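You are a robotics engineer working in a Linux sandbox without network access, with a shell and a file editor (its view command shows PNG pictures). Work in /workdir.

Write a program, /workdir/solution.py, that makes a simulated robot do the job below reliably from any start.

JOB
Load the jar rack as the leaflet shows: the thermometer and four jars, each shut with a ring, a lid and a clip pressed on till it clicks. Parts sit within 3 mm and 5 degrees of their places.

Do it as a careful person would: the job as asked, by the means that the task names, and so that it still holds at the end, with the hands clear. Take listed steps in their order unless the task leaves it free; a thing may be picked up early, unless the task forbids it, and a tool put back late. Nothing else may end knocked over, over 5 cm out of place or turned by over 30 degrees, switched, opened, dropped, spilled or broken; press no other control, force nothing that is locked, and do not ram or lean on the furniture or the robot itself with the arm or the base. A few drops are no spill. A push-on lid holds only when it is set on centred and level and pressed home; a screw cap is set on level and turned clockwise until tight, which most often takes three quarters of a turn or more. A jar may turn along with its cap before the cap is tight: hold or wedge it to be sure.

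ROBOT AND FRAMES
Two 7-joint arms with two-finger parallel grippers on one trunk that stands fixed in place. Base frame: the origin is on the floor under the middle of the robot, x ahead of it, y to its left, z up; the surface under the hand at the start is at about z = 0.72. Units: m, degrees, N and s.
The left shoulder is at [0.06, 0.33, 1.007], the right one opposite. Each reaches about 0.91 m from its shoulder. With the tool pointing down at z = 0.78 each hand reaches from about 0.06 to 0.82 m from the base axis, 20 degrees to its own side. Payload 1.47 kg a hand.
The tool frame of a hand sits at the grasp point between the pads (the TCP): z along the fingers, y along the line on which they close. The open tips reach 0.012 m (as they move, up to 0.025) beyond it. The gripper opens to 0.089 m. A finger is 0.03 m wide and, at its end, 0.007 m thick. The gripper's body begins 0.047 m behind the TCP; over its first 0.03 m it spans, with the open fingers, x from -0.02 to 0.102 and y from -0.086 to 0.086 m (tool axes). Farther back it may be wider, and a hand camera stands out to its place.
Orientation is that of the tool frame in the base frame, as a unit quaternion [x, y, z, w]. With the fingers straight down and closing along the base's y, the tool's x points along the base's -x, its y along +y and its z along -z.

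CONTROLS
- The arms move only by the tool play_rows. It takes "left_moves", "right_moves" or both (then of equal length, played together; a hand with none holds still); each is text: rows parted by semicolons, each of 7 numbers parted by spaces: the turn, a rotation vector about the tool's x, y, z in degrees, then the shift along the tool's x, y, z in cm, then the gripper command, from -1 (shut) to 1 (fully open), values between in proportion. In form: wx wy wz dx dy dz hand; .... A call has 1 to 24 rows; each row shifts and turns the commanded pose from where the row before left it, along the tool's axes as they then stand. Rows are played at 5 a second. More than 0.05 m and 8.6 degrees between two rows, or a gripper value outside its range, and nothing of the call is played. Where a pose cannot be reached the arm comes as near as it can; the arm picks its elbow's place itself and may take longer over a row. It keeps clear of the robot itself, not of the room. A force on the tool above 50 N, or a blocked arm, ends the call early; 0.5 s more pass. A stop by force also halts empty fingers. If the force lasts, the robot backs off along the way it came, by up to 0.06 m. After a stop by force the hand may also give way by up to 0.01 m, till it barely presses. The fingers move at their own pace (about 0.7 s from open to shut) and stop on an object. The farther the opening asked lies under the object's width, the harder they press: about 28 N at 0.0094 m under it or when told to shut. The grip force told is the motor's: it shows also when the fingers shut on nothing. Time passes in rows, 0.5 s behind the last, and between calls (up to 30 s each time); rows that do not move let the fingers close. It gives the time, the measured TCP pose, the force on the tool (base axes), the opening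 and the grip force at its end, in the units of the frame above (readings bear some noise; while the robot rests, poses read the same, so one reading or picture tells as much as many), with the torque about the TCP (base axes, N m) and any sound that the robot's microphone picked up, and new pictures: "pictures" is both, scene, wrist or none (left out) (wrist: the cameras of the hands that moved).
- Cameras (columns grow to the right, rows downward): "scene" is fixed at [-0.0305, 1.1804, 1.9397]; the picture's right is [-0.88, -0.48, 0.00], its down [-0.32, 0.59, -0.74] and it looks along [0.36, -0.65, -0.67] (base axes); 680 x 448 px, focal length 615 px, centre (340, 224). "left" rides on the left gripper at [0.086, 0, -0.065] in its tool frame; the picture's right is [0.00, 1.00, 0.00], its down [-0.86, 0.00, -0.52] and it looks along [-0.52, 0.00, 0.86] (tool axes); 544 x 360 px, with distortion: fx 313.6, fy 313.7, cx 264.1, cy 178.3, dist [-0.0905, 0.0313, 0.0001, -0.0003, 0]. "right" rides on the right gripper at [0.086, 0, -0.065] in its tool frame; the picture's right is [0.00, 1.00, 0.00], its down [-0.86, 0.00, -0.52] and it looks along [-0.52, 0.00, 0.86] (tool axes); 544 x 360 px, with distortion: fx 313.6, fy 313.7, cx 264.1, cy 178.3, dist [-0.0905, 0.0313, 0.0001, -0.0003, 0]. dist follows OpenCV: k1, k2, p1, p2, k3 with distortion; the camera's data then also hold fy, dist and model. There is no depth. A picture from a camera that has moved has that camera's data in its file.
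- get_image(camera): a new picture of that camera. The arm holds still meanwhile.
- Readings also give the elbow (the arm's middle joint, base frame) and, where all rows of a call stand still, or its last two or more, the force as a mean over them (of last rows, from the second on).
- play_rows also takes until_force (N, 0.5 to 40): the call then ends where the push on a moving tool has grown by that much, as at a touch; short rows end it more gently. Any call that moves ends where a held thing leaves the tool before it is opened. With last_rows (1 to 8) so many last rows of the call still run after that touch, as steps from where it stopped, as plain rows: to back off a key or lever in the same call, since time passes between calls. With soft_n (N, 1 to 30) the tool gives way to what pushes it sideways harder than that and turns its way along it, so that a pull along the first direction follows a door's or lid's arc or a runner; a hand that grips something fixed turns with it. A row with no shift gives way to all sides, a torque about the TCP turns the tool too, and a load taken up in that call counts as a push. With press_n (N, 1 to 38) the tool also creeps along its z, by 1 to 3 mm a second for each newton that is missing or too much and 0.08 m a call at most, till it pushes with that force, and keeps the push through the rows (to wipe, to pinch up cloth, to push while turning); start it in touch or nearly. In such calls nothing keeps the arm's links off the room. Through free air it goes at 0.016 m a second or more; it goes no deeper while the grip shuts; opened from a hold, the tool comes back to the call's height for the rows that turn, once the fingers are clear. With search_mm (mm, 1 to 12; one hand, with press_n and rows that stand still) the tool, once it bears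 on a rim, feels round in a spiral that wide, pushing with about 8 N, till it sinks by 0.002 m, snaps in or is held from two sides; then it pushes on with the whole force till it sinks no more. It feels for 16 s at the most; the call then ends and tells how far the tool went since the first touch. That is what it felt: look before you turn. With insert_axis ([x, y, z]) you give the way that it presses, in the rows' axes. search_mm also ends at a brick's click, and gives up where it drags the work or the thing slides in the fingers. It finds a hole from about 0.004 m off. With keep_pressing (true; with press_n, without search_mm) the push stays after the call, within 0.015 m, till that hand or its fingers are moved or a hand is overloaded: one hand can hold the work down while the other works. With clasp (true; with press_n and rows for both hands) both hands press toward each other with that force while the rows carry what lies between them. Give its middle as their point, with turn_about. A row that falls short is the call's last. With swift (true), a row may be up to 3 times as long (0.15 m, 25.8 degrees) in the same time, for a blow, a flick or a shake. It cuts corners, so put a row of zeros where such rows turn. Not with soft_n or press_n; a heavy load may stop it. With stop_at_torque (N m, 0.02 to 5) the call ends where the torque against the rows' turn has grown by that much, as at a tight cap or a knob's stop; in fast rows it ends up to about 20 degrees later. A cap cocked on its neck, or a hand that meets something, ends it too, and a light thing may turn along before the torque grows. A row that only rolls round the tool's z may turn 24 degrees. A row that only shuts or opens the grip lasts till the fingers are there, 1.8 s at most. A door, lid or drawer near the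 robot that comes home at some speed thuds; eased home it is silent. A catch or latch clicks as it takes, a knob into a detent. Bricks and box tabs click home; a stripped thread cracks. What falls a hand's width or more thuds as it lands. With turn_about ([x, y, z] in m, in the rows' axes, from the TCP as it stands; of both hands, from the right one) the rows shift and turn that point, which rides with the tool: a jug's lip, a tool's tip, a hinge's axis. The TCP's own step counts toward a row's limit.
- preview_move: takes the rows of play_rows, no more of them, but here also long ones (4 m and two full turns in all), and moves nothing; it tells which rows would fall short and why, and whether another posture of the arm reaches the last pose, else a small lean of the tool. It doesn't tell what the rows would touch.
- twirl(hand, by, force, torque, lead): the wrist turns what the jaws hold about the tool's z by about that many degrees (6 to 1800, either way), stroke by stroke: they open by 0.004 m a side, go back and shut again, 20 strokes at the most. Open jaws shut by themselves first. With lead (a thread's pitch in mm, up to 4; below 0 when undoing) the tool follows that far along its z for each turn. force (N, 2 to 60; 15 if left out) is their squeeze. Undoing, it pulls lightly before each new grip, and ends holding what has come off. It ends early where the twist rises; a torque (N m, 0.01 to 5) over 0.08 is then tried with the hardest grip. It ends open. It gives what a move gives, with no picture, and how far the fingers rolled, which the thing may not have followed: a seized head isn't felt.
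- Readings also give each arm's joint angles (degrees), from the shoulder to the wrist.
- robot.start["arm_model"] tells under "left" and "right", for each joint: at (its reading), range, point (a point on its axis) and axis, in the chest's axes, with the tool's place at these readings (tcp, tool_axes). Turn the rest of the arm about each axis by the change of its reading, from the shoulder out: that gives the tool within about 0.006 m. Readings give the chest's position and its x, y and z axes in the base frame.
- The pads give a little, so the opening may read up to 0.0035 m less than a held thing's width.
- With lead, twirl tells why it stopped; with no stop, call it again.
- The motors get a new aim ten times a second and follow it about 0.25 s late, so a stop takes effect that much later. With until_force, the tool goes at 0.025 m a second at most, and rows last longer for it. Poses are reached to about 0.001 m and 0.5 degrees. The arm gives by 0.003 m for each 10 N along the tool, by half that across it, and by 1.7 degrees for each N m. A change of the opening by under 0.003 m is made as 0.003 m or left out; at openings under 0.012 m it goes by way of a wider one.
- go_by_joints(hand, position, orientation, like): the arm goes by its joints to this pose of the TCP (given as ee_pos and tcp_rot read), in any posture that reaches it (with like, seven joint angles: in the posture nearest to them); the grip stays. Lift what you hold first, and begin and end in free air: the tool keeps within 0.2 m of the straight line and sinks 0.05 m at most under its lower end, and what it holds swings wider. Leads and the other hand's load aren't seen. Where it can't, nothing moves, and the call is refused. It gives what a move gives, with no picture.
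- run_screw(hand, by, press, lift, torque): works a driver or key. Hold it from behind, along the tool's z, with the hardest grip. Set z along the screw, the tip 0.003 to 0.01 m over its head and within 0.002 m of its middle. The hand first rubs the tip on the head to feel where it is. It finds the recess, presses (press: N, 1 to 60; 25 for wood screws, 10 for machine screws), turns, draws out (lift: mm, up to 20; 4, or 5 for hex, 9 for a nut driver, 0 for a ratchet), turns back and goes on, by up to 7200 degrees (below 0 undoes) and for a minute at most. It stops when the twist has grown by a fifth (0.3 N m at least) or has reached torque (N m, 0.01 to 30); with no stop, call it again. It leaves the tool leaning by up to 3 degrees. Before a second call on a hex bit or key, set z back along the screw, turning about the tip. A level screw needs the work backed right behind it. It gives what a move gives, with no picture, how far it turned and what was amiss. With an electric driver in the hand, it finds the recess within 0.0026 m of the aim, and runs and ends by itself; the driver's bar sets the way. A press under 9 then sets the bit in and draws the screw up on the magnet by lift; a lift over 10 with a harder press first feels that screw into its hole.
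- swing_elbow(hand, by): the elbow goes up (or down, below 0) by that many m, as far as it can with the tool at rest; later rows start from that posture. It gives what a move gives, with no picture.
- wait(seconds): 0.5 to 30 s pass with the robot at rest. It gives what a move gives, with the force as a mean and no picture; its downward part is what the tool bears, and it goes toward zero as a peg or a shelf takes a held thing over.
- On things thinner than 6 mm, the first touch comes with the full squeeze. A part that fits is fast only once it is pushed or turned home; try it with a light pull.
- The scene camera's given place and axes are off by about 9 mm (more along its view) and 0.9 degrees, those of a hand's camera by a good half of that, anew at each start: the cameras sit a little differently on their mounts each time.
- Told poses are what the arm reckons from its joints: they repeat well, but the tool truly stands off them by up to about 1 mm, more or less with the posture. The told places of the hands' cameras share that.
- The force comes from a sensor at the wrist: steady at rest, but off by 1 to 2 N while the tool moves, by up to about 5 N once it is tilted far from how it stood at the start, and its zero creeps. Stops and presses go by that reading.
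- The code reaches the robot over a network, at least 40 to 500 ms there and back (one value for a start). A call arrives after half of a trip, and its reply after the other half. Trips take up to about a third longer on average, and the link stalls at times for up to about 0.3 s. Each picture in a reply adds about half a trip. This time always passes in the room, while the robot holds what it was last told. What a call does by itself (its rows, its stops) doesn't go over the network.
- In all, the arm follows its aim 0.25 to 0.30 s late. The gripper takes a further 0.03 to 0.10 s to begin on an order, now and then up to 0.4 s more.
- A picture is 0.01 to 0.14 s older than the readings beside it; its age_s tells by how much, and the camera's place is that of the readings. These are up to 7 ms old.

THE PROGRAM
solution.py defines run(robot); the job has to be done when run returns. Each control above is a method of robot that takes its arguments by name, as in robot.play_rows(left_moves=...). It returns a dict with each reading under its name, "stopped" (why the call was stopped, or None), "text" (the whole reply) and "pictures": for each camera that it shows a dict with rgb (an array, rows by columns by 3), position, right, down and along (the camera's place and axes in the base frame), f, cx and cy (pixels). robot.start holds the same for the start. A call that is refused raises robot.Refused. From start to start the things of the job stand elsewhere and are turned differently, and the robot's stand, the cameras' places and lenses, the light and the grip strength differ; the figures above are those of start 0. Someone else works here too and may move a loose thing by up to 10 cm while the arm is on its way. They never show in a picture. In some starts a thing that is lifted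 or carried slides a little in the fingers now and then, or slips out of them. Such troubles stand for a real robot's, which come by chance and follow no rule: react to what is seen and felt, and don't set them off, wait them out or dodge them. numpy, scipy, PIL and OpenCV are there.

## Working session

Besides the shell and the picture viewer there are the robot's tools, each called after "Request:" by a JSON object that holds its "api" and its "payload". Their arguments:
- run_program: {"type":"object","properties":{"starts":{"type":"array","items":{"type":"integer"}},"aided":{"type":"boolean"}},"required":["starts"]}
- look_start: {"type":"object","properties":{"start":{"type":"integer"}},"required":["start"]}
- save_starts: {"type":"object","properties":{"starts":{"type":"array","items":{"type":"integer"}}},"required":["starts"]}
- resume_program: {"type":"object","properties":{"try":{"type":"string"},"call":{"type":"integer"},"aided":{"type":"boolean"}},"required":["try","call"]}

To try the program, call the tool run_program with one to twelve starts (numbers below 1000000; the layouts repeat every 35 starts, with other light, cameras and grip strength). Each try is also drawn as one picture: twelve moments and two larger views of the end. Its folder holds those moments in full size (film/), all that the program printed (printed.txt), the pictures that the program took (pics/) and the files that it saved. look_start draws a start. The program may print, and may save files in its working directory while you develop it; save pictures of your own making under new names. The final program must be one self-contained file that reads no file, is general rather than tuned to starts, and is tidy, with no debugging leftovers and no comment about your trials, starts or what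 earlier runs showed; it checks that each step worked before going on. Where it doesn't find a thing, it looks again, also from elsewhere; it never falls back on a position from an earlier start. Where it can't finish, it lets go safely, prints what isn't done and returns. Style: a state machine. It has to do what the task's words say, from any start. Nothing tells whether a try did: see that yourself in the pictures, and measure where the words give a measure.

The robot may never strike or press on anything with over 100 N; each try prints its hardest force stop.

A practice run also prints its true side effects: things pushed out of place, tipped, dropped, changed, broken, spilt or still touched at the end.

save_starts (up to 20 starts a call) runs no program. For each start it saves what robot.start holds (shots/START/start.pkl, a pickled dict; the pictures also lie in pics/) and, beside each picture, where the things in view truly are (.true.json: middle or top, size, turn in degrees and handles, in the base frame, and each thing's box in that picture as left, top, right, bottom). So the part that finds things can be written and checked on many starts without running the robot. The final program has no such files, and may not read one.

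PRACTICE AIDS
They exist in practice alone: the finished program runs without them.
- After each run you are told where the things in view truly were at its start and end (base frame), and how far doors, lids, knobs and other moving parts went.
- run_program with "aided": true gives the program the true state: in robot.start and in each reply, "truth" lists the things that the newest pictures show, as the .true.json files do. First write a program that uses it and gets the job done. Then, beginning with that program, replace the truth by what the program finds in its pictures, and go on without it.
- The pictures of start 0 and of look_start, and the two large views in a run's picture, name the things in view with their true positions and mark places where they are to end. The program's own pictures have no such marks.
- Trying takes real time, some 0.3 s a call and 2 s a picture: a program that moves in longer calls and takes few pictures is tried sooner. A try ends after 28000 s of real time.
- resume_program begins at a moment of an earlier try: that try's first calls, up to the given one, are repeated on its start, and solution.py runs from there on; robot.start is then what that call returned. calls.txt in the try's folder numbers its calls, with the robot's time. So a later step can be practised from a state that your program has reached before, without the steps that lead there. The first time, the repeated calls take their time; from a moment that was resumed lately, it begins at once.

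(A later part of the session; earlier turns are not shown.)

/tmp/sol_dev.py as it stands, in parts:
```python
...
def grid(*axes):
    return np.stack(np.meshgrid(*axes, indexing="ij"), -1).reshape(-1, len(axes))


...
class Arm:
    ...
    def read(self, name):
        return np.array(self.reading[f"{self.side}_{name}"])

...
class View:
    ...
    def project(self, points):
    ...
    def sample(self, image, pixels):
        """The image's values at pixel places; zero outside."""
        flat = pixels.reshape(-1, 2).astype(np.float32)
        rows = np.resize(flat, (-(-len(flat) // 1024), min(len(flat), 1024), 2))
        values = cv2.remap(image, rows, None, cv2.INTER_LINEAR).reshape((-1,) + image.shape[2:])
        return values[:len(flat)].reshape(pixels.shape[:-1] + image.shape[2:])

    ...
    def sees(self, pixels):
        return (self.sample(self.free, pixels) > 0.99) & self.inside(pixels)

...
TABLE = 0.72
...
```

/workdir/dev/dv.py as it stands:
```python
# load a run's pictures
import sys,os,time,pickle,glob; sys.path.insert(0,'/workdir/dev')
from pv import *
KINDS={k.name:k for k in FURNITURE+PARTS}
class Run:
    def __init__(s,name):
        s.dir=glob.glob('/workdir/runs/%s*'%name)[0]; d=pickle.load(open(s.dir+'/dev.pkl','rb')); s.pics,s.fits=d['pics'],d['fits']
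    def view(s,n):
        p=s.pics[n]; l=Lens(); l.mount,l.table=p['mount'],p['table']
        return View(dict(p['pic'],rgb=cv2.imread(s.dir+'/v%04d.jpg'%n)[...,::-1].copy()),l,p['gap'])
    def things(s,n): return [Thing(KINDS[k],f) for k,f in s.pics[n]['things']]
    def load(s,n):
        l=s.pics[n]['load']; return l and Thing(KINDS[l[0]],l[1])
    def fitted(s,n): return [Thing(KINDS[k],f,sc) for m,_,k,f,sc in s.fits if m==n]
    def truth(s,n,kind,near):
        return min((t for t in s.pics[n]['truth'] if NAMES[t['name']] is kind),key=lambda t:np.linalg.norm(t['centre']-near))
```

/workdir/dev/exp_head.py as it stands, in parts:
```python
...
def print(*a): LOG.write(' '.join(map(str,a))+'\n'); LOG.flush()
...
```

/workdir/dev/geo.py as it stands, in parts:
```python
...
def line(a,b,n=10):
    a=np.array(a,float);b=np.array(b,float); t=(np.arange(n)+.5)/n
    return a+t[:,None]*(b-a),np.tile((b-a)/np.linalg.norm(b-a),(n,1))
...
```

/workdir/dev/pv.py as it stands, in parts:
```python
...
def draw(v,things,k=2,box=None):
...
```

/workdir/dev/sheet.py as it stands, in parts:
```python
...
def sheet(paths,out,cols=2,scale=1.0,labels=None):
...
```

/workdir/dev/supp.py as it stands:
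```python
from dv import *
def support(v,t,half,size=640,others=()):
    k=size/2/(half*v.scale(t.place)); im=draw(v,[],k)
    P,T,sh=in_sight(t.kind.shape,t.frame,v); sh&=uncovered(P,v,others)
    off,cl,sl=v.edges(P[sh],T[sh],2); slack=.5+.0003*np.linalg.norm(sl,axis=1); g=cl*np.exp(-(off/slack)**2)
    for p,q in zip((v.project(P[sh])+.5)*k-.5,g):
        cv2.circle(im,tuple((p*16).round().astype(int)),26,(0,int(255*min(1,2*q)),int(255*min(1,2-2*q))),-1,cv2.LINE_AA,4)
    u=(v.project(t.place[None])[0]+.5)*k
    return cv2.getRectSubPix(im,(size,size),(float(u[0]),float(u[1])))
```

View /workdir/out/a.png

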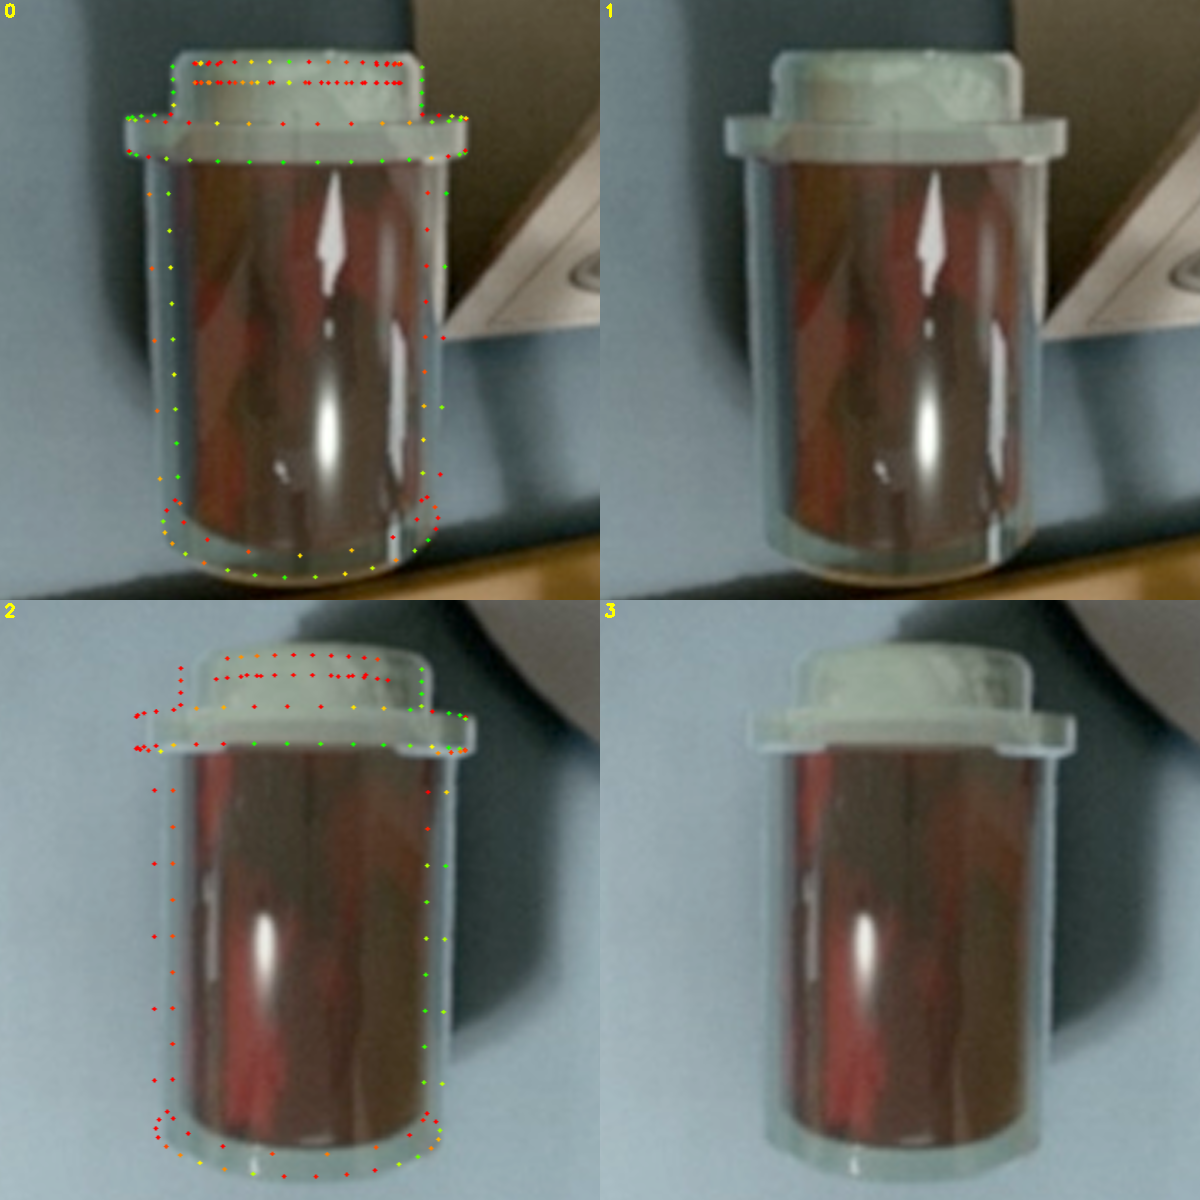

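```bash
cd /workdir && grep -n -A32 'GRASP #414' runs/021_start47/log.txt | cut -c1-150; grep -n -B30 -A3 'ring is not to be' runs/021_start35/log.txt | cut -c1-150;  dev/r <<'E'
from supp import *
R=Run('021_start47')
ims=[draw(R.view(316),R.fitted(316)[-1:],1),draw(R.view(416),R.fitted(416),1),draw(R.view(427),[],1)]
print(sorted(R.pics)[-5:])
ims+=[draw(R.view(sorted(R.pics)[-1]),[],1)]
sheet(ims,'out/a.png',2)
E
```

```text
564:GRASP #414 t=1344 cpu=527
565-  #416 look right [ 31  52  26  69 -23  57  10]
566-     narrow ring 0.75 (536.8 185.7 740.5) t0.0 ERR [-0.2 -0.3  0.5] t0 y-90.0
567-  #419 play_rows  [534.4 184.8 761.3] F [ 0.3  0.6 -0.7] gap 74.3/74.00 0.00N 
568-    left 0.7 
569-  #420 play_rows  [534.4 184.5 760.1] F [ 0.4  0.6 -0.6] gap 54.0/52.00 6.60N 
570-  #424 play_rows  [534.4 184.5 760.1] F [ 0.4  0.6 -0.7] gap 54.0/53.85 1.00N 
571-CARRY #425 t=1365 cpu=528
572-  #427 look right [  8  41  26  76 -18  60  -4]
573-     narrow ring 0.04 (673.1 -25.5 871.1) t1.2
574-     narrow ring 0.05 (677.5 -21.9 867.9) t2.6
575-  TROUBLE the ring is not to be seen in the fingers
576-RECOVER #427 t=1368 cpu=528
577-  #429 look right [ 32  52  25  68 -23  57  10]
578-  #431 play_rows  [535.5 184.3 756.8] F [-0.6 -0.7  2.2] gap 53.6/53.85 0.40N 
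579-    left -3.7 
580-CHOOSE #434 t=1382 cpu=528
581-FINISH #434 t=1382 cpu=528
582-END t=1390
140-  #108 play_rows  [538.3 313.9 760.7] F [-0.4  0.2 -0.2] gap 54.0/52.00 4.30N 
141-  #110 play_rows  [538.3 313.9 760.7] F [-0.3  0.1 -0.1] gap 54.0/53.23 1.00N 
142-CARRY #111 t=270 cpu=66
143-  #113 look left [25 45  0 65  0 63  6]
144-     narrow ring 0.63 (695.4 33.9 873.4) t0.8 ERR [ 0.4 -0.1 -0.6] t0 y23.0
145-     narrow ring 0.63 (695.2 34.0 873.1) t1.3 ERR [ 0.2 -0.  -0.9] t0 y23.0
146-    load [-0.3 -0.  19.7] change [-0.3 -0.  -0.3] [ 0.1 -0.5  0. ]
147-     narrow rack 0.56 (650.6 -6.0 720.0) t0.0 y85.5 ERR [  0.6   0.  -31. ] t0 y-94.0
148-     narrow jar 0.57 (696.7 33.5 769.0) t0.0 ERR [ 0.7 -0.5 -0. ] t0 y153.0
149-PUT #113 t=274 cpu=66
150-  #114 play_rows  [693.8  35.  894.2] F [-0.3  0.1  0. ] gap 54.0/53.23 0.60N 
151-  #115 play_rows  [693.8  34.9 824.5] F [0.1 0.  0.1] gap 54.0/53.23 0.70N 
152-    left -0.6 
153-VERIFY #118 t=284 cpu=66
154-  #119 look left [25 45  0 66 -1 62  6]
155-     narrow ring 0.66 (696.9 33.7 800.5) t0.0 ERR [ 0.9 -0.3  0.5] t0 y23.0
156-     narrow ring 0.71 (696.6 33.9 799.4) t2.7 ERR [ 0.6 -0.1 -0.6] t0 y23.0
157-CHOOSE #119 t=284 cpu=66
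158-  MOVE ring 0.70 (537.1 185.7 740.5) t0.0 ERR [ 0.1 -0.3  0.5] t0 y-90.0 right hold 0 7>7 seat 0 [690.5 -51.9 800.5] t0 held [ 0.  0. 20.] cost 2.
159-GRASP #119 t=284 cpu=68
160-  #124 look right [ 34  51  20  69 -18  56   6]
161-     narrow ring 0.76 (536.9 186.1 740.5) t0.0 ERR [-0.1  0.1  0.5] t0 y-90.0
162-  #127 play_rows  [536.1 184.  761.4] F [-0.5  0.1  0.1] gap 74.2/74.00 0.00N 
163-    left -0.2 
164-  #128 play_rows  [536.4 184.3 761.7] F [-0.4  0.2  0.2] gap 53.6/52.00 4.20N 
165-  #130 play_rows  [536.4 184.2 761.7] F [-0.1 -0.1  0.2] gap 53.6/53.20 0.50N 
166-CARRY #131 t=311 cpu=68
167-  #133 look right [21 43  6 70 -9 62 34]
168-     narrow ring 0.03 (677.9 -49.5 870.2) t0.6
169-     narrow ring 0.04 (675.3 -49.3 864.2) t11.0
170:  TROUBLE the ring is not to be seen in the fingers
171-RECOVER #133 t=314 cpu=68
172-  #135 look right [ 36  51  19  69 -17  56   5]
173-  #137 play_rows  [536.  184.3 755.2] F [-0.4  0.2  0.1] gap 53.3/53.20 0.00N 
[408, 414, 416, 427, 429]
```

View /workdir/out/a.png

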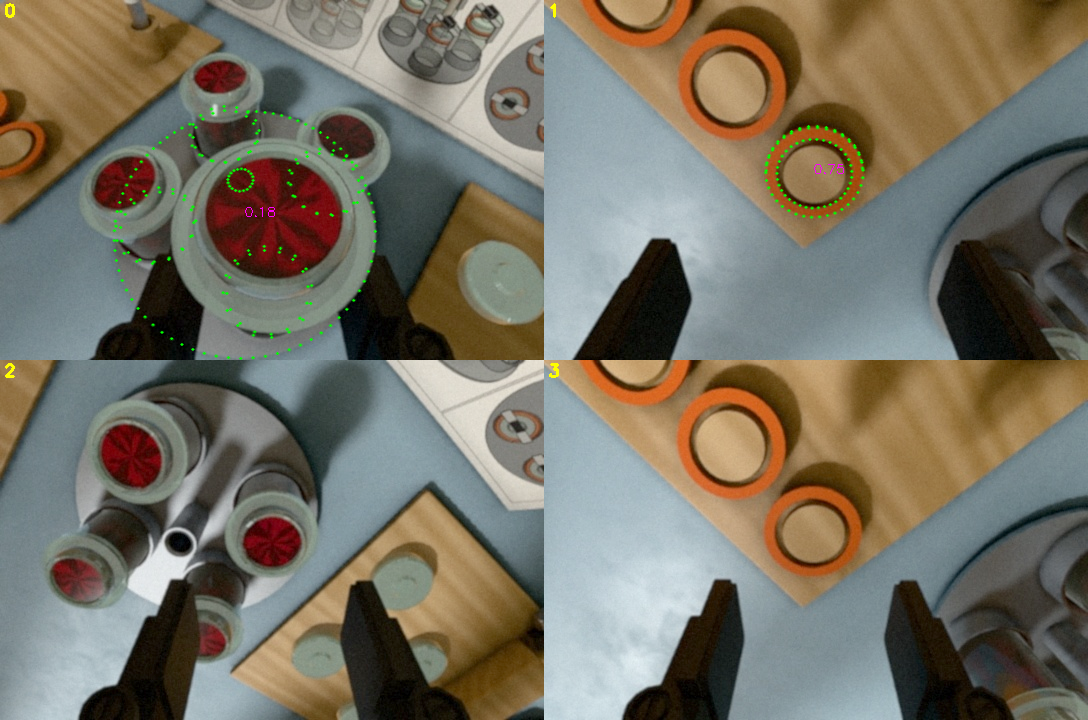

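```bash
cd /workdir && grep -n 'TROUBLE' runs/021_start59/log.txt | cut -c1-200; awk '/MOVE clip/{f=1} f' runs/021_start59/log.txt | grep -v 'find_parts\|INSPECT\|CHOOSE\|rack' | sed 's/  */ /g; s/narrow //; s/play_rows//' | cut -c1-170 | head -120
```

```text
92:  TROUBLE the jar slipped out of the fingers
508:  TROUBLE the clip is not where it was
527:  TROUBLE the clip is not where it was
546:  TROUBLE the clip is not where it was
565:  TROUBLE the clip is not where it was
597:  TROUBLE a move was stopped in row 11 (left hand): the arm was blocked (hand on something outside); the commanded pose is now the measured one
602:  TROUBLE a move was stopped in row 2 (left hand): the arm was blocked; the commanded pose is now the measured one
607:  TROUBLE a move was stopped in row 2 (left hand): the arm was blocked; the commanded pose is now the measured one
612:  TROUBLE a move was stopped in row 2 (left hand): the arm was blocked; the commanded pose is now the measured one
 MOVE clip 0.70 (657.0 211.4 735.0) t90.0 y52.2 left hold 2 0>0 seat None [446. 238.5 726. ] t90 held [-0. 15. 22.9] cost 6.4
GRASP #273 t=565 cpu=111
 #276 look left [ 2 38 13 87 -10 56 -110]
 clip 0.60 (656.8 211.3 735.0) t90.0 y52.4
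 #279  [669.3 202.1 758.9] F [-0.5 1.1 -0.1] gap 32.8/32.40 0.10N 
 left 0.1 
 #280  [669.3 202.1 758.8] F [-0.5 1.1 -0.1] gap 12.8/2.90 24.20N 
CARRY #281 t=593 cpu=111
 #283 look left [ 10 2 1 142 0 36 -19]
 clip 0.66 (444.5 237.7 793.6) t89.8 y150.6
 clip 0.67 (444.8 237.6 794.0) t89.4 y150.4
 load [ 0.1 15.3 23.6] change [0.1 0.3 0.6] [ 0.1 -0.1 -0.3]
PUT #283 t=597 cpu=111
 #284  [453.1 252.2 818.6] F [-0.4 0.9 -0.3] gap 12.8/2.90 24.10N 
 #285  [452.7 251.3 749.7] F [-0.3 0.9 0. ] gap 12.8/2.90 24.30N stopped in row 13 (left hand): the force on the tool changed
 left -0.8 touch
VERIFY #288 t=606 cpu=112
 #289 look left [ 10 2 1 142 0 36 -19]
 clip 0.59 (445.7 237.9 726.0) t90.0 y150.0
 clip 0.64 (445.3 237.7 725.5) t92.4 y150.8
 MOVE clip 0.59 (445.7 237.9 726.0) t90.0 y150.0 left hold 1 60>-30 seat 2 [739.3 -18.1 809.3] t0 held [-13.5 0. 16.2] cost 4.1
GRASP #289 t=606 cpu=113
 #291 look left [ -31 33 22 114 33 80 -147]
 clip 0.57 (445.4 238.1 726.0) t90.0 y150.1
 #294  [449.3 244.9 746.1] F [-0.7 0.7 -0.2] gap 80.7/80.30 0.00N 
 left 0.2 
 #295  [449.4 245. 746.2] F [-0.6 0.6 0. ] gap 60.1/50.80 23.80N 
CARRY #296 t=621 cpu=113
 #298 look left [ 23 45 12 75 -38 40 -123]
 clip 0.64 (739.8 -17.3 877.9) t0.2 y92.5
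 clip 0.66 (740.5 -17.3 877.5) t4.4 y93.1
 load [-13.6 0. 16.6] change [-0.1 0. 0.5] [-0.1 -0.1 -0.1]
 lid 0.56 (736.9 -17.6 809.7) t0.0 ERR [-0.1 0.4 -0.3] t0 y6.0
PUT #298 t=626 cpu=113
 #299  [718.4 -18.5 886.5] F [-0.4 0.9 -0.7] gap 60.1/50.80 22.90N 
 #300  [717.6 -19.1 819. ] F [-1. 1.1 0.3] gap 60.1/50.80 23.80N stopped in row 13 (left hand): the force on the tool changed
 left 1.2 touch
 #301  [718. -19.3 818.9] F [-3.5 1.8 4.9] gap 60.1/50.80 23.50N 
 #302  [718. -19.5 818.7] F [-4. 2.6 8.6] gap 60.1/50.80 24.00N 
 #303  [718.3 -20.3 818.5] F [-6.4 3.6 13. ] gap 60.1/50.80 23.50N 
 #304  [718.7 -20.8 818.2] F [-7.4 4.1 16.5] gap 60.1/50.80 23.10N 
 #305  [719.3 -20.1 811.5] F [-6.3 3.7 14.9] gap 60.5/50.80 25.20N heard: snap
VERIFY #309 t=643 cpu=113
 #310 look left [ 24 45 10 76 -37 40 -121]
 clip 0.61 (737.2 -18.0 809.3) t0.0 y93.3
 clip 0.63 (737.2 -18.0 809.1) t2.1 y92.7
 MOVE clip 0.66 (556.2 323.6 735.0) t90.0 y57.6 left hold 1 -10>-10 seat None [632. 136.5 735. ] t90 held [-3. 0. 21.3] cost 7.2
GRASP #310 t=643 cpu=122
 #313 look left [ 33 14 -34 130 26 32 127]
 clip 0.67 (555.5 324.0 735.0) t90.0 y57.2
 #316  [550.5 327.8 756. ] F [-0.5 0.7 -0.3] gap 80.1/80.30 0.00N 
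 left -0.4 
 #317  [550.5 327.8 756.2] F [-0.5 0.8 0.1] gap 60.7/50.80 23.50N 
CARRY #318 t=672 cpu=122
 #320  [637.4 133.7 823.4] F [-0.4 0.7 -0.2] gap 60.7/50.80 24.00N 
 #321 look left [ 21 44 -3 76 0 70 -11]
 clip 0.53 (630.9 137.3 801.6) t88.9 y-120.0
 clip 0.60 (631.5 137.1 801.6) t87.3 y-119.7
 load [-3.2 -0. 21.6] change [-0.2 -0. 0.3] [-0.2 -0.5 -0. ]
PUT #321 t=678 cpu=123
 #322  [637.9 133.1 823.3] F [-0.5 0.8 -0.3] gap 60.7/50.80 24.40N 
 #323  [638.1 132.5 756.4] F [-0.3 0.7 0.2] gap 60.7/50.80 24.30N stopped in row 14 (left hand): the force on the tool changed
 left -0.0 touch
VERIFY #326 t=688 cpu=123
 #327 look left [ 21 43 -2 76 0 70 -10]
 clip 0.60 (633.0 135.8 735.0) t90.0 y-120.1
 clip 0.64 (632.7 136.0 734.4) t86.9 y-120.2
 MOVE clip 0.60 (633.0 135.8 735.0) t90.0 y-120.1 left hold 1 50>-40 seat 0 [ 741.2 -103.8 809.3] t0 held [-5.9 -0. 24.5] cost 4.7
GRASP #327 t=688 cpu=124
 #329 look left [-23 36 41 135 3 -31 -31]
 clip 0.60 (632.2 136.2 735.0) t90.0 y59.8
 #332  [619. 143.6 750.9] F [-0.4 0.5 -0.6] gap 80.3/80.30 0.10N 
 left -4.6 
 #334  [618.7 143.4 755. ] F [-0.6 0.4 -0.5] gap 60.1/50.80 23.50N 
CARRY #335 t=702 cpu=124
 #337  [ 720.1 -103.9 894.4] F [-0.4 0.6 -0.7] gap 59.6/50.80 23.70N 
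 #338 look left [ 20 58 36 61 -74 54 -103]
 clip 0.62 (740.1 -102.7 877.0) t0.6 y-86.1
 clip 0.63 (740.0 -102.7 876.9) t0.8 y-86.0
 load [-5.2 -0. 25.6] change [ 0.7 -0. 1.2] [ 0. -0.8 -0.2]
 lid 0.49 (743.4 -103.8 809.7) t0.0 ERR [-0.6 0.2 -0.3] t0 y178.0
PUT #338 t=709 cpu=124
 #339  [ 723.7 -106. 894.2] F [-0.6 0.7 -0.8] gap 59.6/50.80 23.60N 
 #340  [ 724.2 -105.8 828.3] F [-0.4 0.8 0.3] gap 59.6/50.80 23.80N stopped in row 13 (left hand): the force on the tool changed
 left 1.5 touch
 #341  [ 724.1 -105.9 828.1] F [-0.3 0.8 4.2] gap 59.6/50.80 23.20N 
 #342  [ 724.4 -106.1 827.5] F [-2.3 1.6 7.4] gap 59.6/50.80 23.40N 
 #343  [ 724.6 -106.2 827.1] F [-4.2 2.9 11.4] gap 59.6/50.80 23.60N 
 #344  [ 725.2 -106.7 826.8] F [-5.8 4. 14.4] gap 59.6/50.80 23.80N 
 #345  [ 725.7 -107.2 826.4] F [-6.5 4.3 17.9] gap 59.6/50.80 23.50N 
 #346  [ 726.2 -107.2 825.2] F [-6.4 4.2 20.2] gap 60.1/50.80 23.80N 
 #347  [ 727. -106.5 816.7] F [-3.8 3.6 15.7] gap 60.5/50.80 24.40N 
 #348  [ 727.2 -106.6 816.4] F [-4.8 4.2 18.6] gap 60.5/50.80 24.20N 
 #349  [ 727.6 -106.8 812.7] F [-2.2 3.3 18.8] gap 60.5/50.80 24.90N 
CARRY #351 t=729 cpu=124
 #352  [ 723.2 -105.7 896.7] F [-0.5 0.6 -0.5] gap 60.5/50.80 24.10N 
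 #353 look left [ 21 60 36 57 -72 56 -105]
 clip 0.38 (741.8 -103.9 878.0) t0.4 y-85.0
 clip 0.72 (739.3 -104.7 892.9) t0.3 y-84.8
 load [-11.3 -0. 12.7] change [ -6.1 0. -12.9] [ 0. -0.7 -0.2]
 lid 0.56 (742.4 -105.1 809.7) t0.0 ERR [-0.6 -0.1 -0.3] t0 y178.0
PUT #353 t=731 cpu=125
 #354  [ 726.3 -106.3 897.2] F [-0.5 0.6 -0.4] gap 60.5/50.80 24.30N 
 #355  [ 726.4 -106.4 814.1] F [-0.4 0.8 0.8] gap 60.5/50.80 24.00N stopped in row 16 (left hand): the force on the tool changed
 left 0.4 touch
 #356  [ 726.3 -106.3 813.7] F [-0.5 0.7 4.3] gap 60.5/50.80 24.20N 
 #357  [ 727.1 -106.7 813.5] F [-2. 1.9 8.3] gap 60.5/50.80 24.30N 
 #358  [ 727.5 -106.8 813.4] F [-2.5 2.3 11.3] gap 60.5/50.80 24.80N 
 #359  [ 727.8 -107. 813.5] F [-4.4 4.3 15.3] gap 60.5/50.80 24.60N 
 #360  [ 728.2 -107.2 813. ] F [-5.1 4.5 18.7] gap 60.5/50.80 25.00N 
 #361  [ 728.8 -106.3 806.5] F [-4.5 4.7 17.2] gap 60.7/50.80 25.70N heard: snap
VERIFY #365 t=750 cpu=125
 #366 look left [ 21 62 36 56 -73 55 -104]
 clip 0.60 (741.7 -104.7 809.3) t0.0 y-85.6
 clip 0.61 (741.9 -104.7 809.0) t1.1 y-85.2
 MOVE clip 0.70 (790.0 247.6 735.0) t90.0 y-143.8 ERR [ 1. -0.4 -0. ] t90 y-144.0 left hold 1 -30>60 seat None [638. 136.5 750. ] t0 held [ 6.6 -0. 22.2] cost 6.3
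GRASP #366 t=750 cpu=135
 #369 look left [ -1 49 3 74 32 43 105]
 clip 0.13 (789.6 247.5 735.0) t90.0 y-144.4 ERR [ 0.6 -0.5 0. ] t90 y-144.0
 TROUBLE the clip is not where it was
```

```bash
cd /workdir && sed -n '545,620p' runs/021_start59/log.txt | grep -v 'find_parts\|INSPECT\|CHOOSE\|rack' | sed 's/  */ /g; s/narrow //; s/play_rows//' | cut -c1-190; dev/r <<'E'
from supp import *
R=Run('021_start59')
P=sorted(R.pics); print(P[-14:])
ims=[draw(R.view(369),R.fitted(369),1),draw(R.view(P[-1]),R.fitted(P[-1]),1)]
sheet(ims,'out/a.png',2)
E
ls runs/021_start59/film
```

```text
 clip 0.10 (789.5 248.0 735.0) t90.0 y-144.4 ERR [0.5 0. 0. ] t90 y-144.0
 TROUBLE the clip is not where it was
RECOVER #389 t=837 cpu=169
 #391 look left [ 2 43 0 71 1 53 68]
 #393 look left [ 8 39 10 83 -36 41 -2]
 #395 look left [ 6 42 7 88 -39 33 0]
 #397 look left [-3 52 9 64 0 54 39]
 refit clip 0.69 (790.1 247.5 735.0) t90.0 y-143.7 ERR [ 1.1 -0.5 -0. ] t90 y-144.0
 MOVE clip 0.69 (790.1 247.5 735.0) t90.0 y-143.7 ERR [ 1.1 -0.5 -0. ] t90 y-144.0 left hold 1 -30>60 seat None [638. 136.5 750. ] t0 held [ 6.6 -0. 22.2] cost 6.3
GRASP #397 t=854 cpu=185
 #399 look left [ -2 49 4 74 31 42 106]
 clip 0.09 (789.5 247.9 735.0) t90.0 y-144.0 ERR [ 0.5 -0.1 0. ] t90 y-144.0
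 TROUBLE the clip is not where it was
RECOVER #399 t=869 cpu=185
SURVEY #399 t=869 cpu=185
 #401 look left [ 15 -43 -9 150 -18 27 18]
 #403 look left [ 20 10 -19 92 5 54 1]
 #405 look left [ 36 3 -5 106 -24 40 29]
 #408 look right [ 12 -44 -16 151 -1 27 -2]
 #410 look right [ 19 10 -26 92 18 56 -10]
 #412 look right [ 34 -3 -9 115 -13 31 18]
 jar b 0.62 (671.8 -332.3 720.0) t0.0 y180.0
 lid b 0.67 (678.4 210.6 720.0) t0.0 y-179.9
 leafl 0.76 (504.7 -75.1 720.0) t0.0 y178.7
SORT_OUT #412 t=894 cpu=188
 #415 look left [ 21 50 -24 73 25 49 60]
 #417 look left [ 26 42 -18 90 -11 27 -16]
 refit clip 0.62 (789.9 247.9 735.0) t90.0 y-143.8 ERR [ 0.9 -0.1 -0. ] t90 y-144.0
 #419 look left [-18 11 -19 124 6 45 -71]
 #420  [402.1 626.3 843.5] F [0.1 0.8 0. ] gap 88.4/88.90 0.10N stopped in row 11 (left hand): the arm was blocked (hand on 
 TROUBLE a move was stopped in row 11 (left hand): the arm was blocked (hand on something outside); the commanded pose is now the measured one
RECOVER #420 t=935 cpu=205
 #421  [403.8 625.9 842.2] F [0.4 0.4 0. ] gap 88.4/88.90 0.00N stopped in row 2 (left hand): the arm was blocked; the comma
 TROUBLE a move was stopped in row 2 (left hand): the arm was blocked; the commanded pose is now the measured one
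RECOVER #421 t=936 cpu=205
 #422  [403.6 623.8 840.5] F [0.1 0.7 0. ] gap 88.4/88.90 0.10N stopped in row 2 (left hand): the arm was blocked; the comma
 TROUBLE a move was stopped in row 2 (left hand): the arm was blocked; the commanded pose is now the measured one
RECOVER #422 t=937 cpu=206
 #423  [405.3 621.1 839.8] F [ 0.1 0.7 -0.1] gap 88.4/88.90 0.10N stopped in row 2 (left hand): the arm was blocked; the comma
 TROUBLE a move was stopped in row 2 (left hand): the arm was blocked; the commanded pose is now the measured one
RECOVER #423 t=938 cpu=206
FINISH #423 t=938 cpu=206
END t=942
[391, 393, 395, 397, 399, 401, 403, 405, 408, 410, 412, 415, 417, 419]
00_0s.png
01_26s.png
02_72s.png
03_130s.png
04_169s.png
05_211s.png
06_293s.png
07_368s.png
08_461s.png
09_582s.png
10_771s.png
11_942s.png
```

View /workdir/out/a.png

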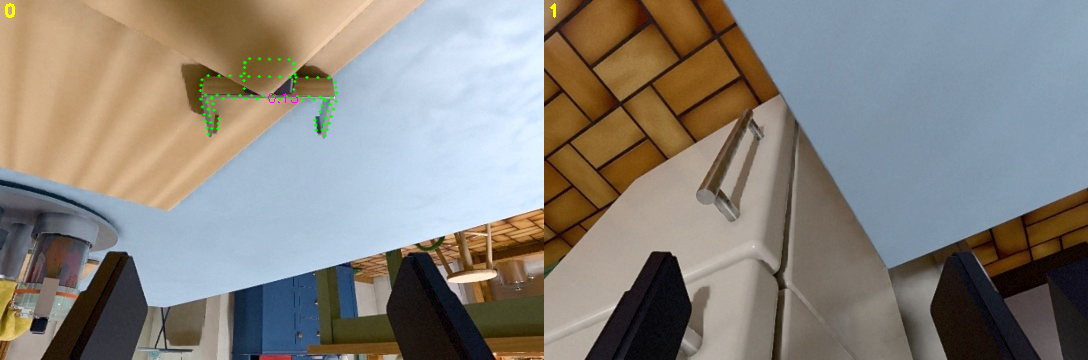

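```bash
cd /workdir && ls shots/7 shots/7/pics; dev/r <<'E'
ims=[cv2.imread('runs/021_start59/film/11_942s.png')]
for s in (7,24,30,0,1): ims.append(cv2.imread(f'shots/{s}/pics/000_scene.png'))
print([i.shape for i in ims])
sheet([cv2.resize(i,(680,448)) for i in ims],'out/a.png',2)
E
```

```text
shots/7:
pics
start.pkl

shots/7/pics:
000_left.json
000_left.png
000_left.true.json
000_right.json
000_right.png
000_right.true.json
000_scene.json
000_scene.png
000_scene.true.json
[(400, 640, 3), (448, 680, 3), (448, 680, 3), (448, 680, 3), (448, 680, 3), (448, 680, 3)]
```

View /workdir/out/a.png

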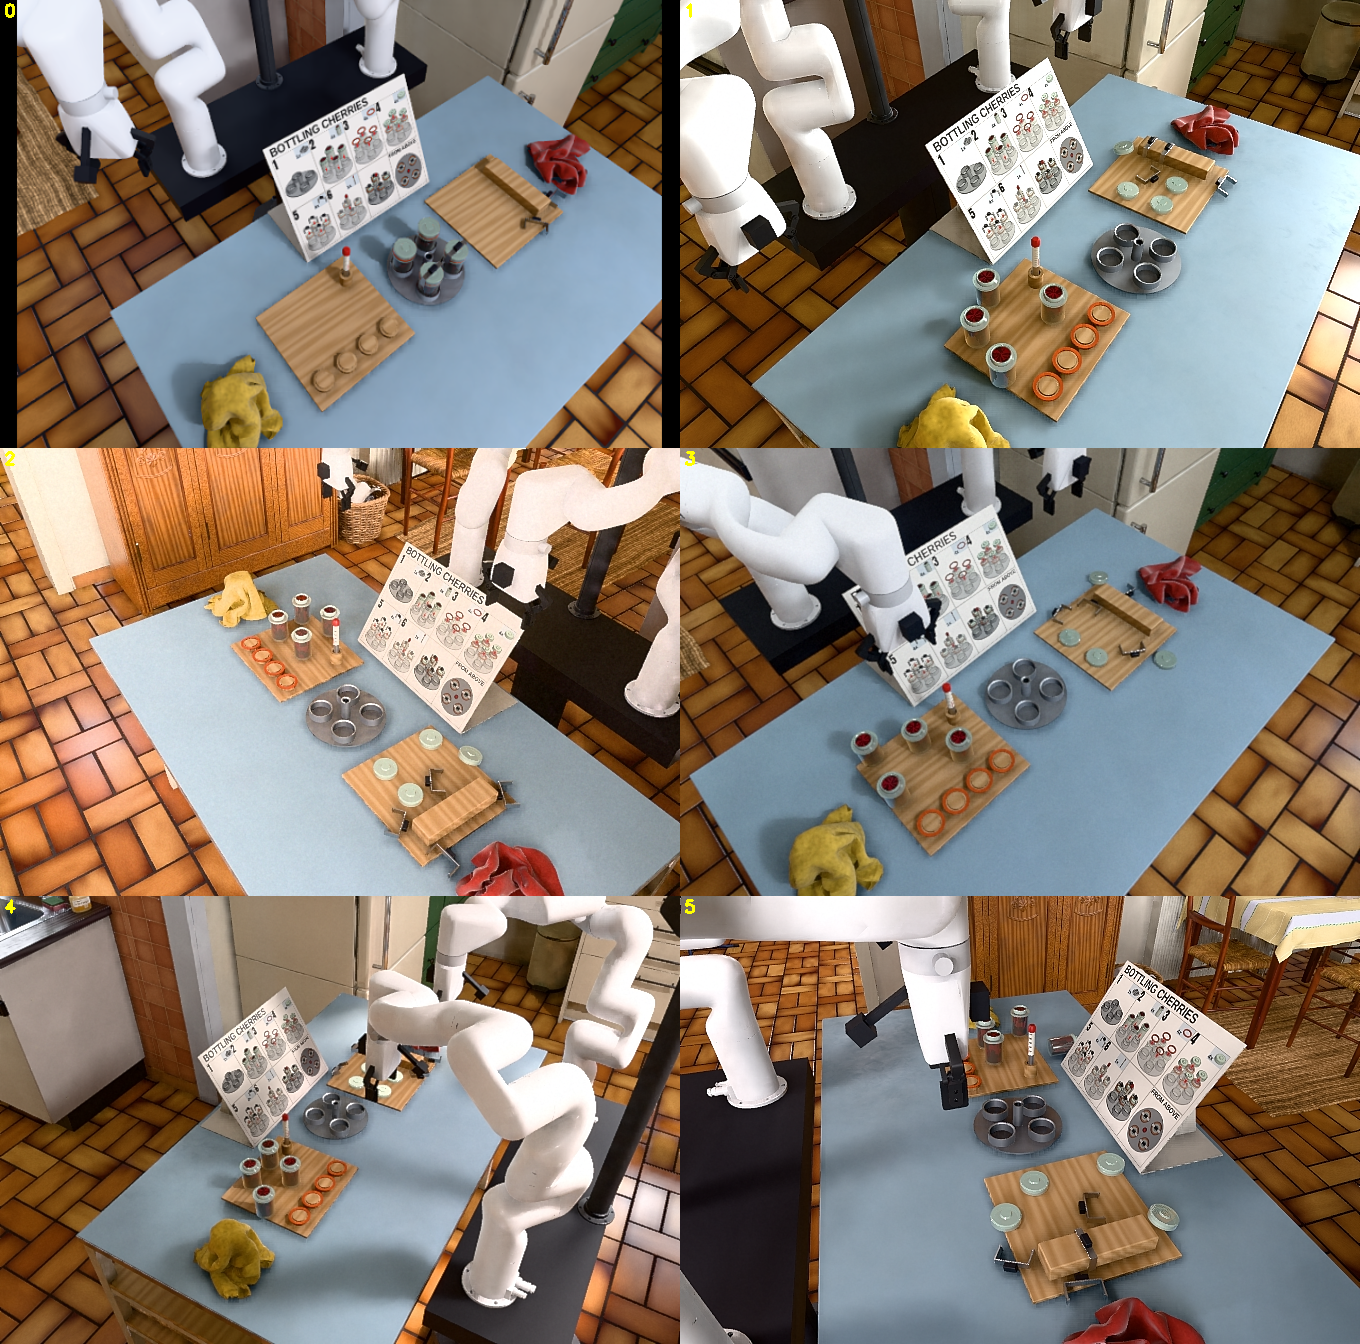

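```bash
cd /workdir && dev/r <<'E'
import json
out=[]
for s in range(35):
    T=json.load(open(f'shots/{s}/pics/000_scene.true.json'))
    T=T if isinstance(T,list) else T.get('things',T)
    r=[t for t in T if t['name']=='jar rack']
    out.append((s,)+tuple(int(1000*x) for x in r[0]['centre'][:2]) if r else (s,))
print(out)
ims=[]
for name in ('021_start59','021_start42','021_start47','021_start36'):
    R=Run(name); P=sorted(R.pics)[:8]
    pts=grid(np.arange(1.2,0.1,-.003),np.arange(1.0,-1.0,-.003),[TABLE]); sh=(len(np.arange(1.2,0.1,-.003)),-1)
    tot=0;cnt=1e-6
    for n in P:
        v=R.view(n); v.lens.mount=[p for p in R.pics.values() if p['side']==R.pics[n]['side']][-1]['mount']; px=v.project(pts); w=v.sees(px)[:,None]
        tot=tot+v.sample(v.smooth,px)*w; cnt=cnt+w
    im=(tot/cnt).reshape(sh+(3,))[...,::-1].astype(np.uint8).copy()
    for y in np.arange(-.9,.91,.1): cv2.putText(im,'%.1f'%y,(int((1-y)/.003)-10,360),0,.35,(0,255,0)); cv2.line(im,(int((1-y)/.003),340),(int((1-y)/.003),348),(0,255,0))
    for x in np.arange(.2,1.2,.1): cv2.putText(im,'%.1f'%x,(0,int((1.2-x)/.003)+3),0,.35,(0,255,0))
    ims.append(im)
sheet(ims,'out/a.png',2)
E
```

```text
[(0, 650, -6), (1, 603, 63), (2, 645, -53), (3, 699, 1), (4, 651, -36), (5, 684, 5), (6, 629, 68), (7, 748, -57), (8, 645, 74), (9, 581, 67), (10, 679, 111), (11, 603, 127), (12, 617, 3), (13, 659, 69), (14, 534, 55), (15, 708, 62), (16, 694, 92), (17, 661, 127), (18, 626, 4), (19, 697, 56), (20, 546, 51), (21, 622, 48), (22, 544, -46), (23, 720, 100), (24, 697, -64), (25, 629, 159), (26, 635, 62), (27, 587, 61), (28, 661, 20), (29, 640, 53), (30, 671, -73), (31, 584, 60), (32, 618, 79), (33, 653, 121), (34, 601, 163)]
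```

View /workdir/out/a.png

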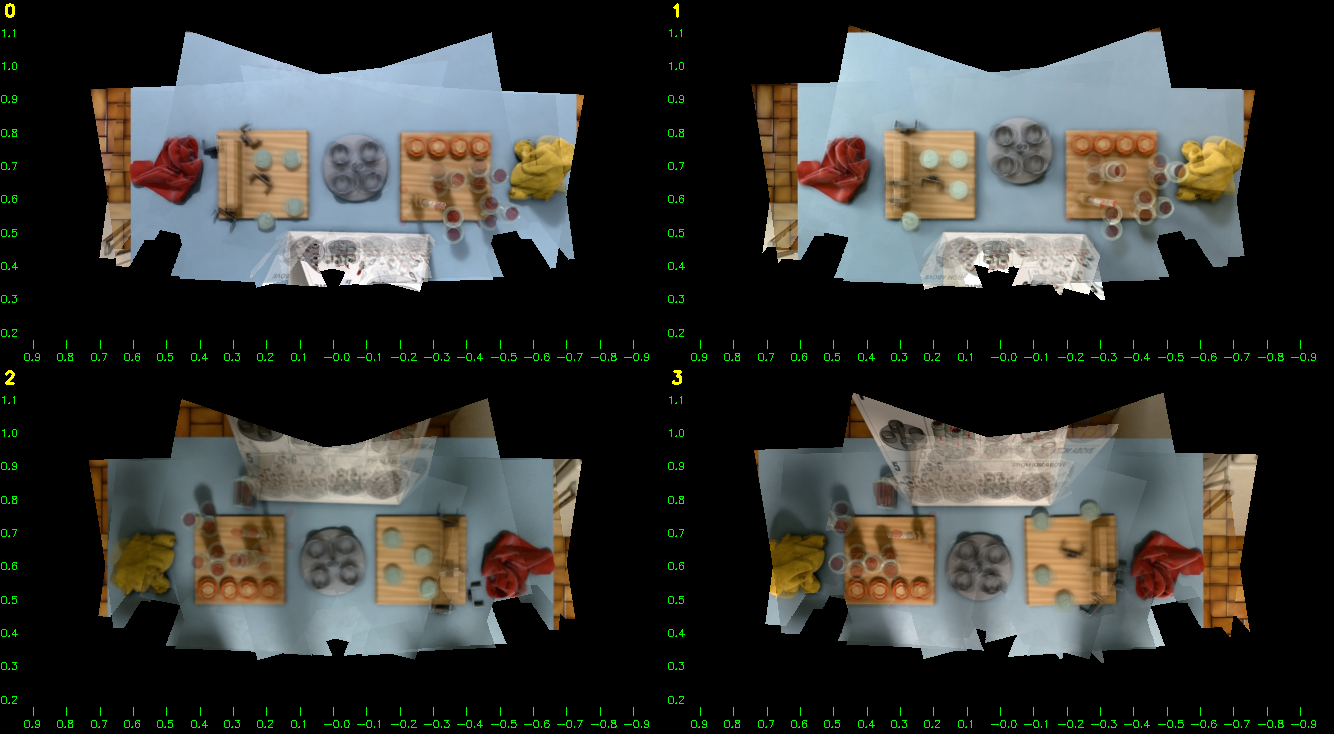

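```bash
cd /workdir && grep 'look right\|swing\|go_by\|REFUSED\|short' runs/021_start43/log.txt | sed 's/  */ /g; s/look right//' | cut -c1-110 | head -70 | paste - - ; dev/r <<'E'
st=pickle.load(open('shots/0/start.pkl','rb')); print(st['arm_model']['left']['range'], np.array(st['arm_model']['left']['point'])*1000)
import re
# J3 and J2 over all runs
for f in sorted(glob.glob('runs/02*/log.txt')):
    q=np.array([[int(x) for x in m.split()] for m in re.findall(r'look \w+ \[([^\]]*)\]',open(f).read())])
    print(f[5:16],len(q),q.min(0),q.max(0))
E
```

```text
 #15  [ 11 -37 -10 146 -4 28 5]	 #17  [ 13 17 -17 80 12 62 -4]
 #19  [ 32 4 -6 103 -14 40 18]	 #21  [ 32 4 -6 103 -13 40 18]
 #24  [35 24 -4 98 4 31 34]	 #26  [ 46 31 2 88 -28 42 -6]
 #28  [ 12 19 30 110 -14 36 -112]	 #43  [-35 26 2 102 0 51 -33]
 #45  [-24 15 -13 123 13 29 51]	 #137 swing_elbow 0.1668668763455492 [ 316.4 557.9 1102.5] F [-0.1 0.2 0.2] gap 88.9/0.00 0.00N 
 #139  [ 16 21 18 113 -19 73 -16]	 #146  [ 69 42 -37 128 -2 -41 28]
 #152  [ 69 43 -36 128 -1 -43 28]	 #260 swing_elbow 0.031457956852826596 [ 664.5 -194.9 824.9] F [0.2 1. 0. ] gap 88.9/0.00 0.00N 
 #261  [ 174 -34 -159 98 -17 42 13]	 #268 swing_elbow 0.08545082707917384 [618.2 65.1 884.4] F [ 0.1 0.8 -0.8] gap 53.6/0.00 23.00N 
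 REFUSED go_by_joints it found no way there; nothing moved	 #273 swing_elbow 0.14929061849070768 [ 667.3 -197. 824.7] F [ 0.2 0.7 -1. ] gap 53.3/0.00 27.70N 
 #274  [ 175 -35 -160 98 -17 43 13]	 #281 swing_elbow 0.05805750475208371 [ 631.9 -154.2 896. ] F [ 0.3 1. -0.2] gap 88.4/0.00 0.10N 
 #282  [ 166 -34 -140 90 -22 64 -90]	 #284  [ 166 -49 -137 69 -33 73 27]
 #286 swing_elbow 0.04797593167826175 [ 687.7 -160.8 843.6] F [ 0.3 1.3 -0.3] gap 88.4/0.00 0.10N 	 #287  [ 173 -47 -147 76 -25 63 -62]
 #289  [ 165 -52 -136 74 -37 67 61]	 #291 swing_elbow 0.036694997982886335 [ 584.7 -204.7 825.6] F [ 0.3 0.7 -0.4] gap 88.4/0.00 0.00N 
 #292  [ 165 -22 -151 119 -17 34 7]	 #299 swing_elbow 0.07665082707917392 [605.9 74.5 889.2] F [ 0.1 0.8 -0.8] gap 54.1/0.00 23.20N 
 REFUSED go_by_joints it found no way there; nothing moved	 #304 swing_elbow 0.16581259202198484 [ 585.4 -203.9 824.3] F [-0.1 0.8 -1.1] gap 53.6/0.00 23.80N 
 #305  [ 160 -24 -145 119 -23 35 11]	 #320  [ 140 49 -154 147 58 45 -44]
 #322  [ 125 -14 -123 94 -4 53 3]	 #324  [ 130 14 -110 117 13 30 0]
 #326 swing_elbow 0.042152995982678076 [ 658.7 -180.8 852.2] F [ 0.3 0.7 -0.4] gap 88.9/0.00 0.00N 	 #327  [ 174 -37 -155 88 -16 58 -67]
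 #329  [ 159 -45 -135 85 -35 63 61]	 #331 swing_elbow 0.03292643070863721 [ 585.5 -206. 826.7] F [ 0.1 0.8 -0.2] gap 88.9/0.00 0.10N 
 #332  [ 163 -22 -149 119 -19 35 11]	 #339 swing_elbow 0.08168711934965467 [604.6 75.6 888.9] F [ 0.1 0.7 -0.6] gap 53.6/0.00 27.30N 
 REFUSED go_by_joints it found no way there; nothing moved	 #344 swing_elbow 0.16777887494879629 [ 586.4 -205.3 823. ] F [-0.1 1. -1.3] gap 53.3/0.00 27.60N 
 #345  [ 168 -22 -154 119 -17 34 10]	 #352 swing_elbow 0.03096080943443913 [ 602.3 -164.4 895.8] F [ 0. 0.9 -0.5] gap 88.4/0.00 0.10N 
 #353  [ 174 -24 -154 100 -12 58 -35]	 #355  [ 153 -24 -139 105 -19 58 82]
 #357 swing_elbow 0.041014075312132414 [ 584.3 -193.9 843.5] F [-0.1 1. -0.4] gap 88.4/0.00 0.10N 	 #358  [ 173 -23 -156 110 -11 48 -38]
 #360  [ 152 -28 -136 110 -26 52 90]	 #362 swing_elbow 0.05227672425038099 [ 666.5 -182.8 850.3] F [-0.2 0.8 -0.4] gap 88.4/0.00 0.10N 
 #363  [ 168 -41 -146 86 -24 60 -32]	 #365  [ 159 -44 -135 86 -35 64 91]
 #367 swing_elbow 0.04590344262931567 [ 586.3 -206.2 826. ] F [-0.4 1.2 -0.5] gap 88.4/0.00 0.10N 	 #368  [ 170 -21 -156 119 -14 34 7]
 #375 swing_elbow 0.07968711934965467 [605.3 72.8 886.7] F [ 0. 1. -0.9] gap 53.3/0.00 22.60N 	 REFUSED go_by_joints it found no way there; nothing moved
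 #380 swing_elbow 0.16940976279225128 [ 586.4 -205.8 826.5] F [-0.2 0.9 -0.7] gap 53.3/0.00 22.70N 	 #381  [ 163 -22 -149 119 -19 35 11]
[[-175.0, 175.0], [-116.0, 118.0], [-175.0, 175.0], [-3.0, 181.0], [-175.0, 175.0], [-95.0, 178.0], [-175.0, 175.0]] [[ 60.  330.    0. ]
 [ 60.  330.    0. ]
 [ 11.5 370.9 286.1]
 [ 57.5 348.1 297.1]
 [369.6 188.  280.3]
 [369.6 188.  280.3]
 [436.9 152.5 183.3]]
020_start35 155 [ -40  -46  -62   50  -68  -81 -153] [107  56  50 151 175  88 142]
020_start36 352 [ -62  -56  -55   58 -126   10 -139] [ 66  58  68 159  63  81 152]
020_start42 100 [-172  -60  -22   50  -49   20 -145] [ 38  65 169 152  60  83 126]
020_start43 139 [-139  -50  -53   59  -56  -37 -142] [ 51  58 157 155  36  90 129]
021_start35 103 [ -78  -39  -50   57 -146  -70 -143] [ 76  58  82 148 139  80 124]
021_start36 103 [-144  -58  -53   59  -98  -51 -170] [ 88  65 164 146 162  86 146]
021_start42 92 [-174  -59  -43   54  -96  -22 -145] [ 43  55 166 146  61  80 153]
021_start43 87 [ -35  -52 -160   63  -37  -43 -141] [175  55  30 151  58  76 137]
021_start47 153 [ -31  -57  -58   53  -54  -56 -126] [ 79  61  52 161  49  90 150]
021_start59 104 [ -46  -44  -34   56  -74  -31 -147] [ 41  62  41 151  33  80 131]
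```

```bash
cd /workdir && ls runs/021_start43 | grep -v jpg; sed -n '262,275p' runs/021_start43/calls.txt | cut -c1-420; grep -h -o 'out of reach[^"]*' runs/0*/calls.txt | cut -c1-260 | sed 's/[0-9.-]\+/N/g' | sort | uniq -c | sort -rn | head -8
```

```text
calls.txt
dev.pkl
film
film.png
log.txt
pics
printed.txt
solution.py
262 618.8 s play_rows
263 620.0 s play_rows
264 623.8 s play_rows
265 625.1 s play_rows
266 627.3 s play_rows
267 630.2 s play_rows
268 631.3 s swing_elbow
269 632.2 s play_rows
270 635.8 s play_rows
271 637.8 s play_rows
272 639.8 s swing_elbow
273 640.0 s get_image
274 641.3 s play_rows
275 644.7 s play_rows
```

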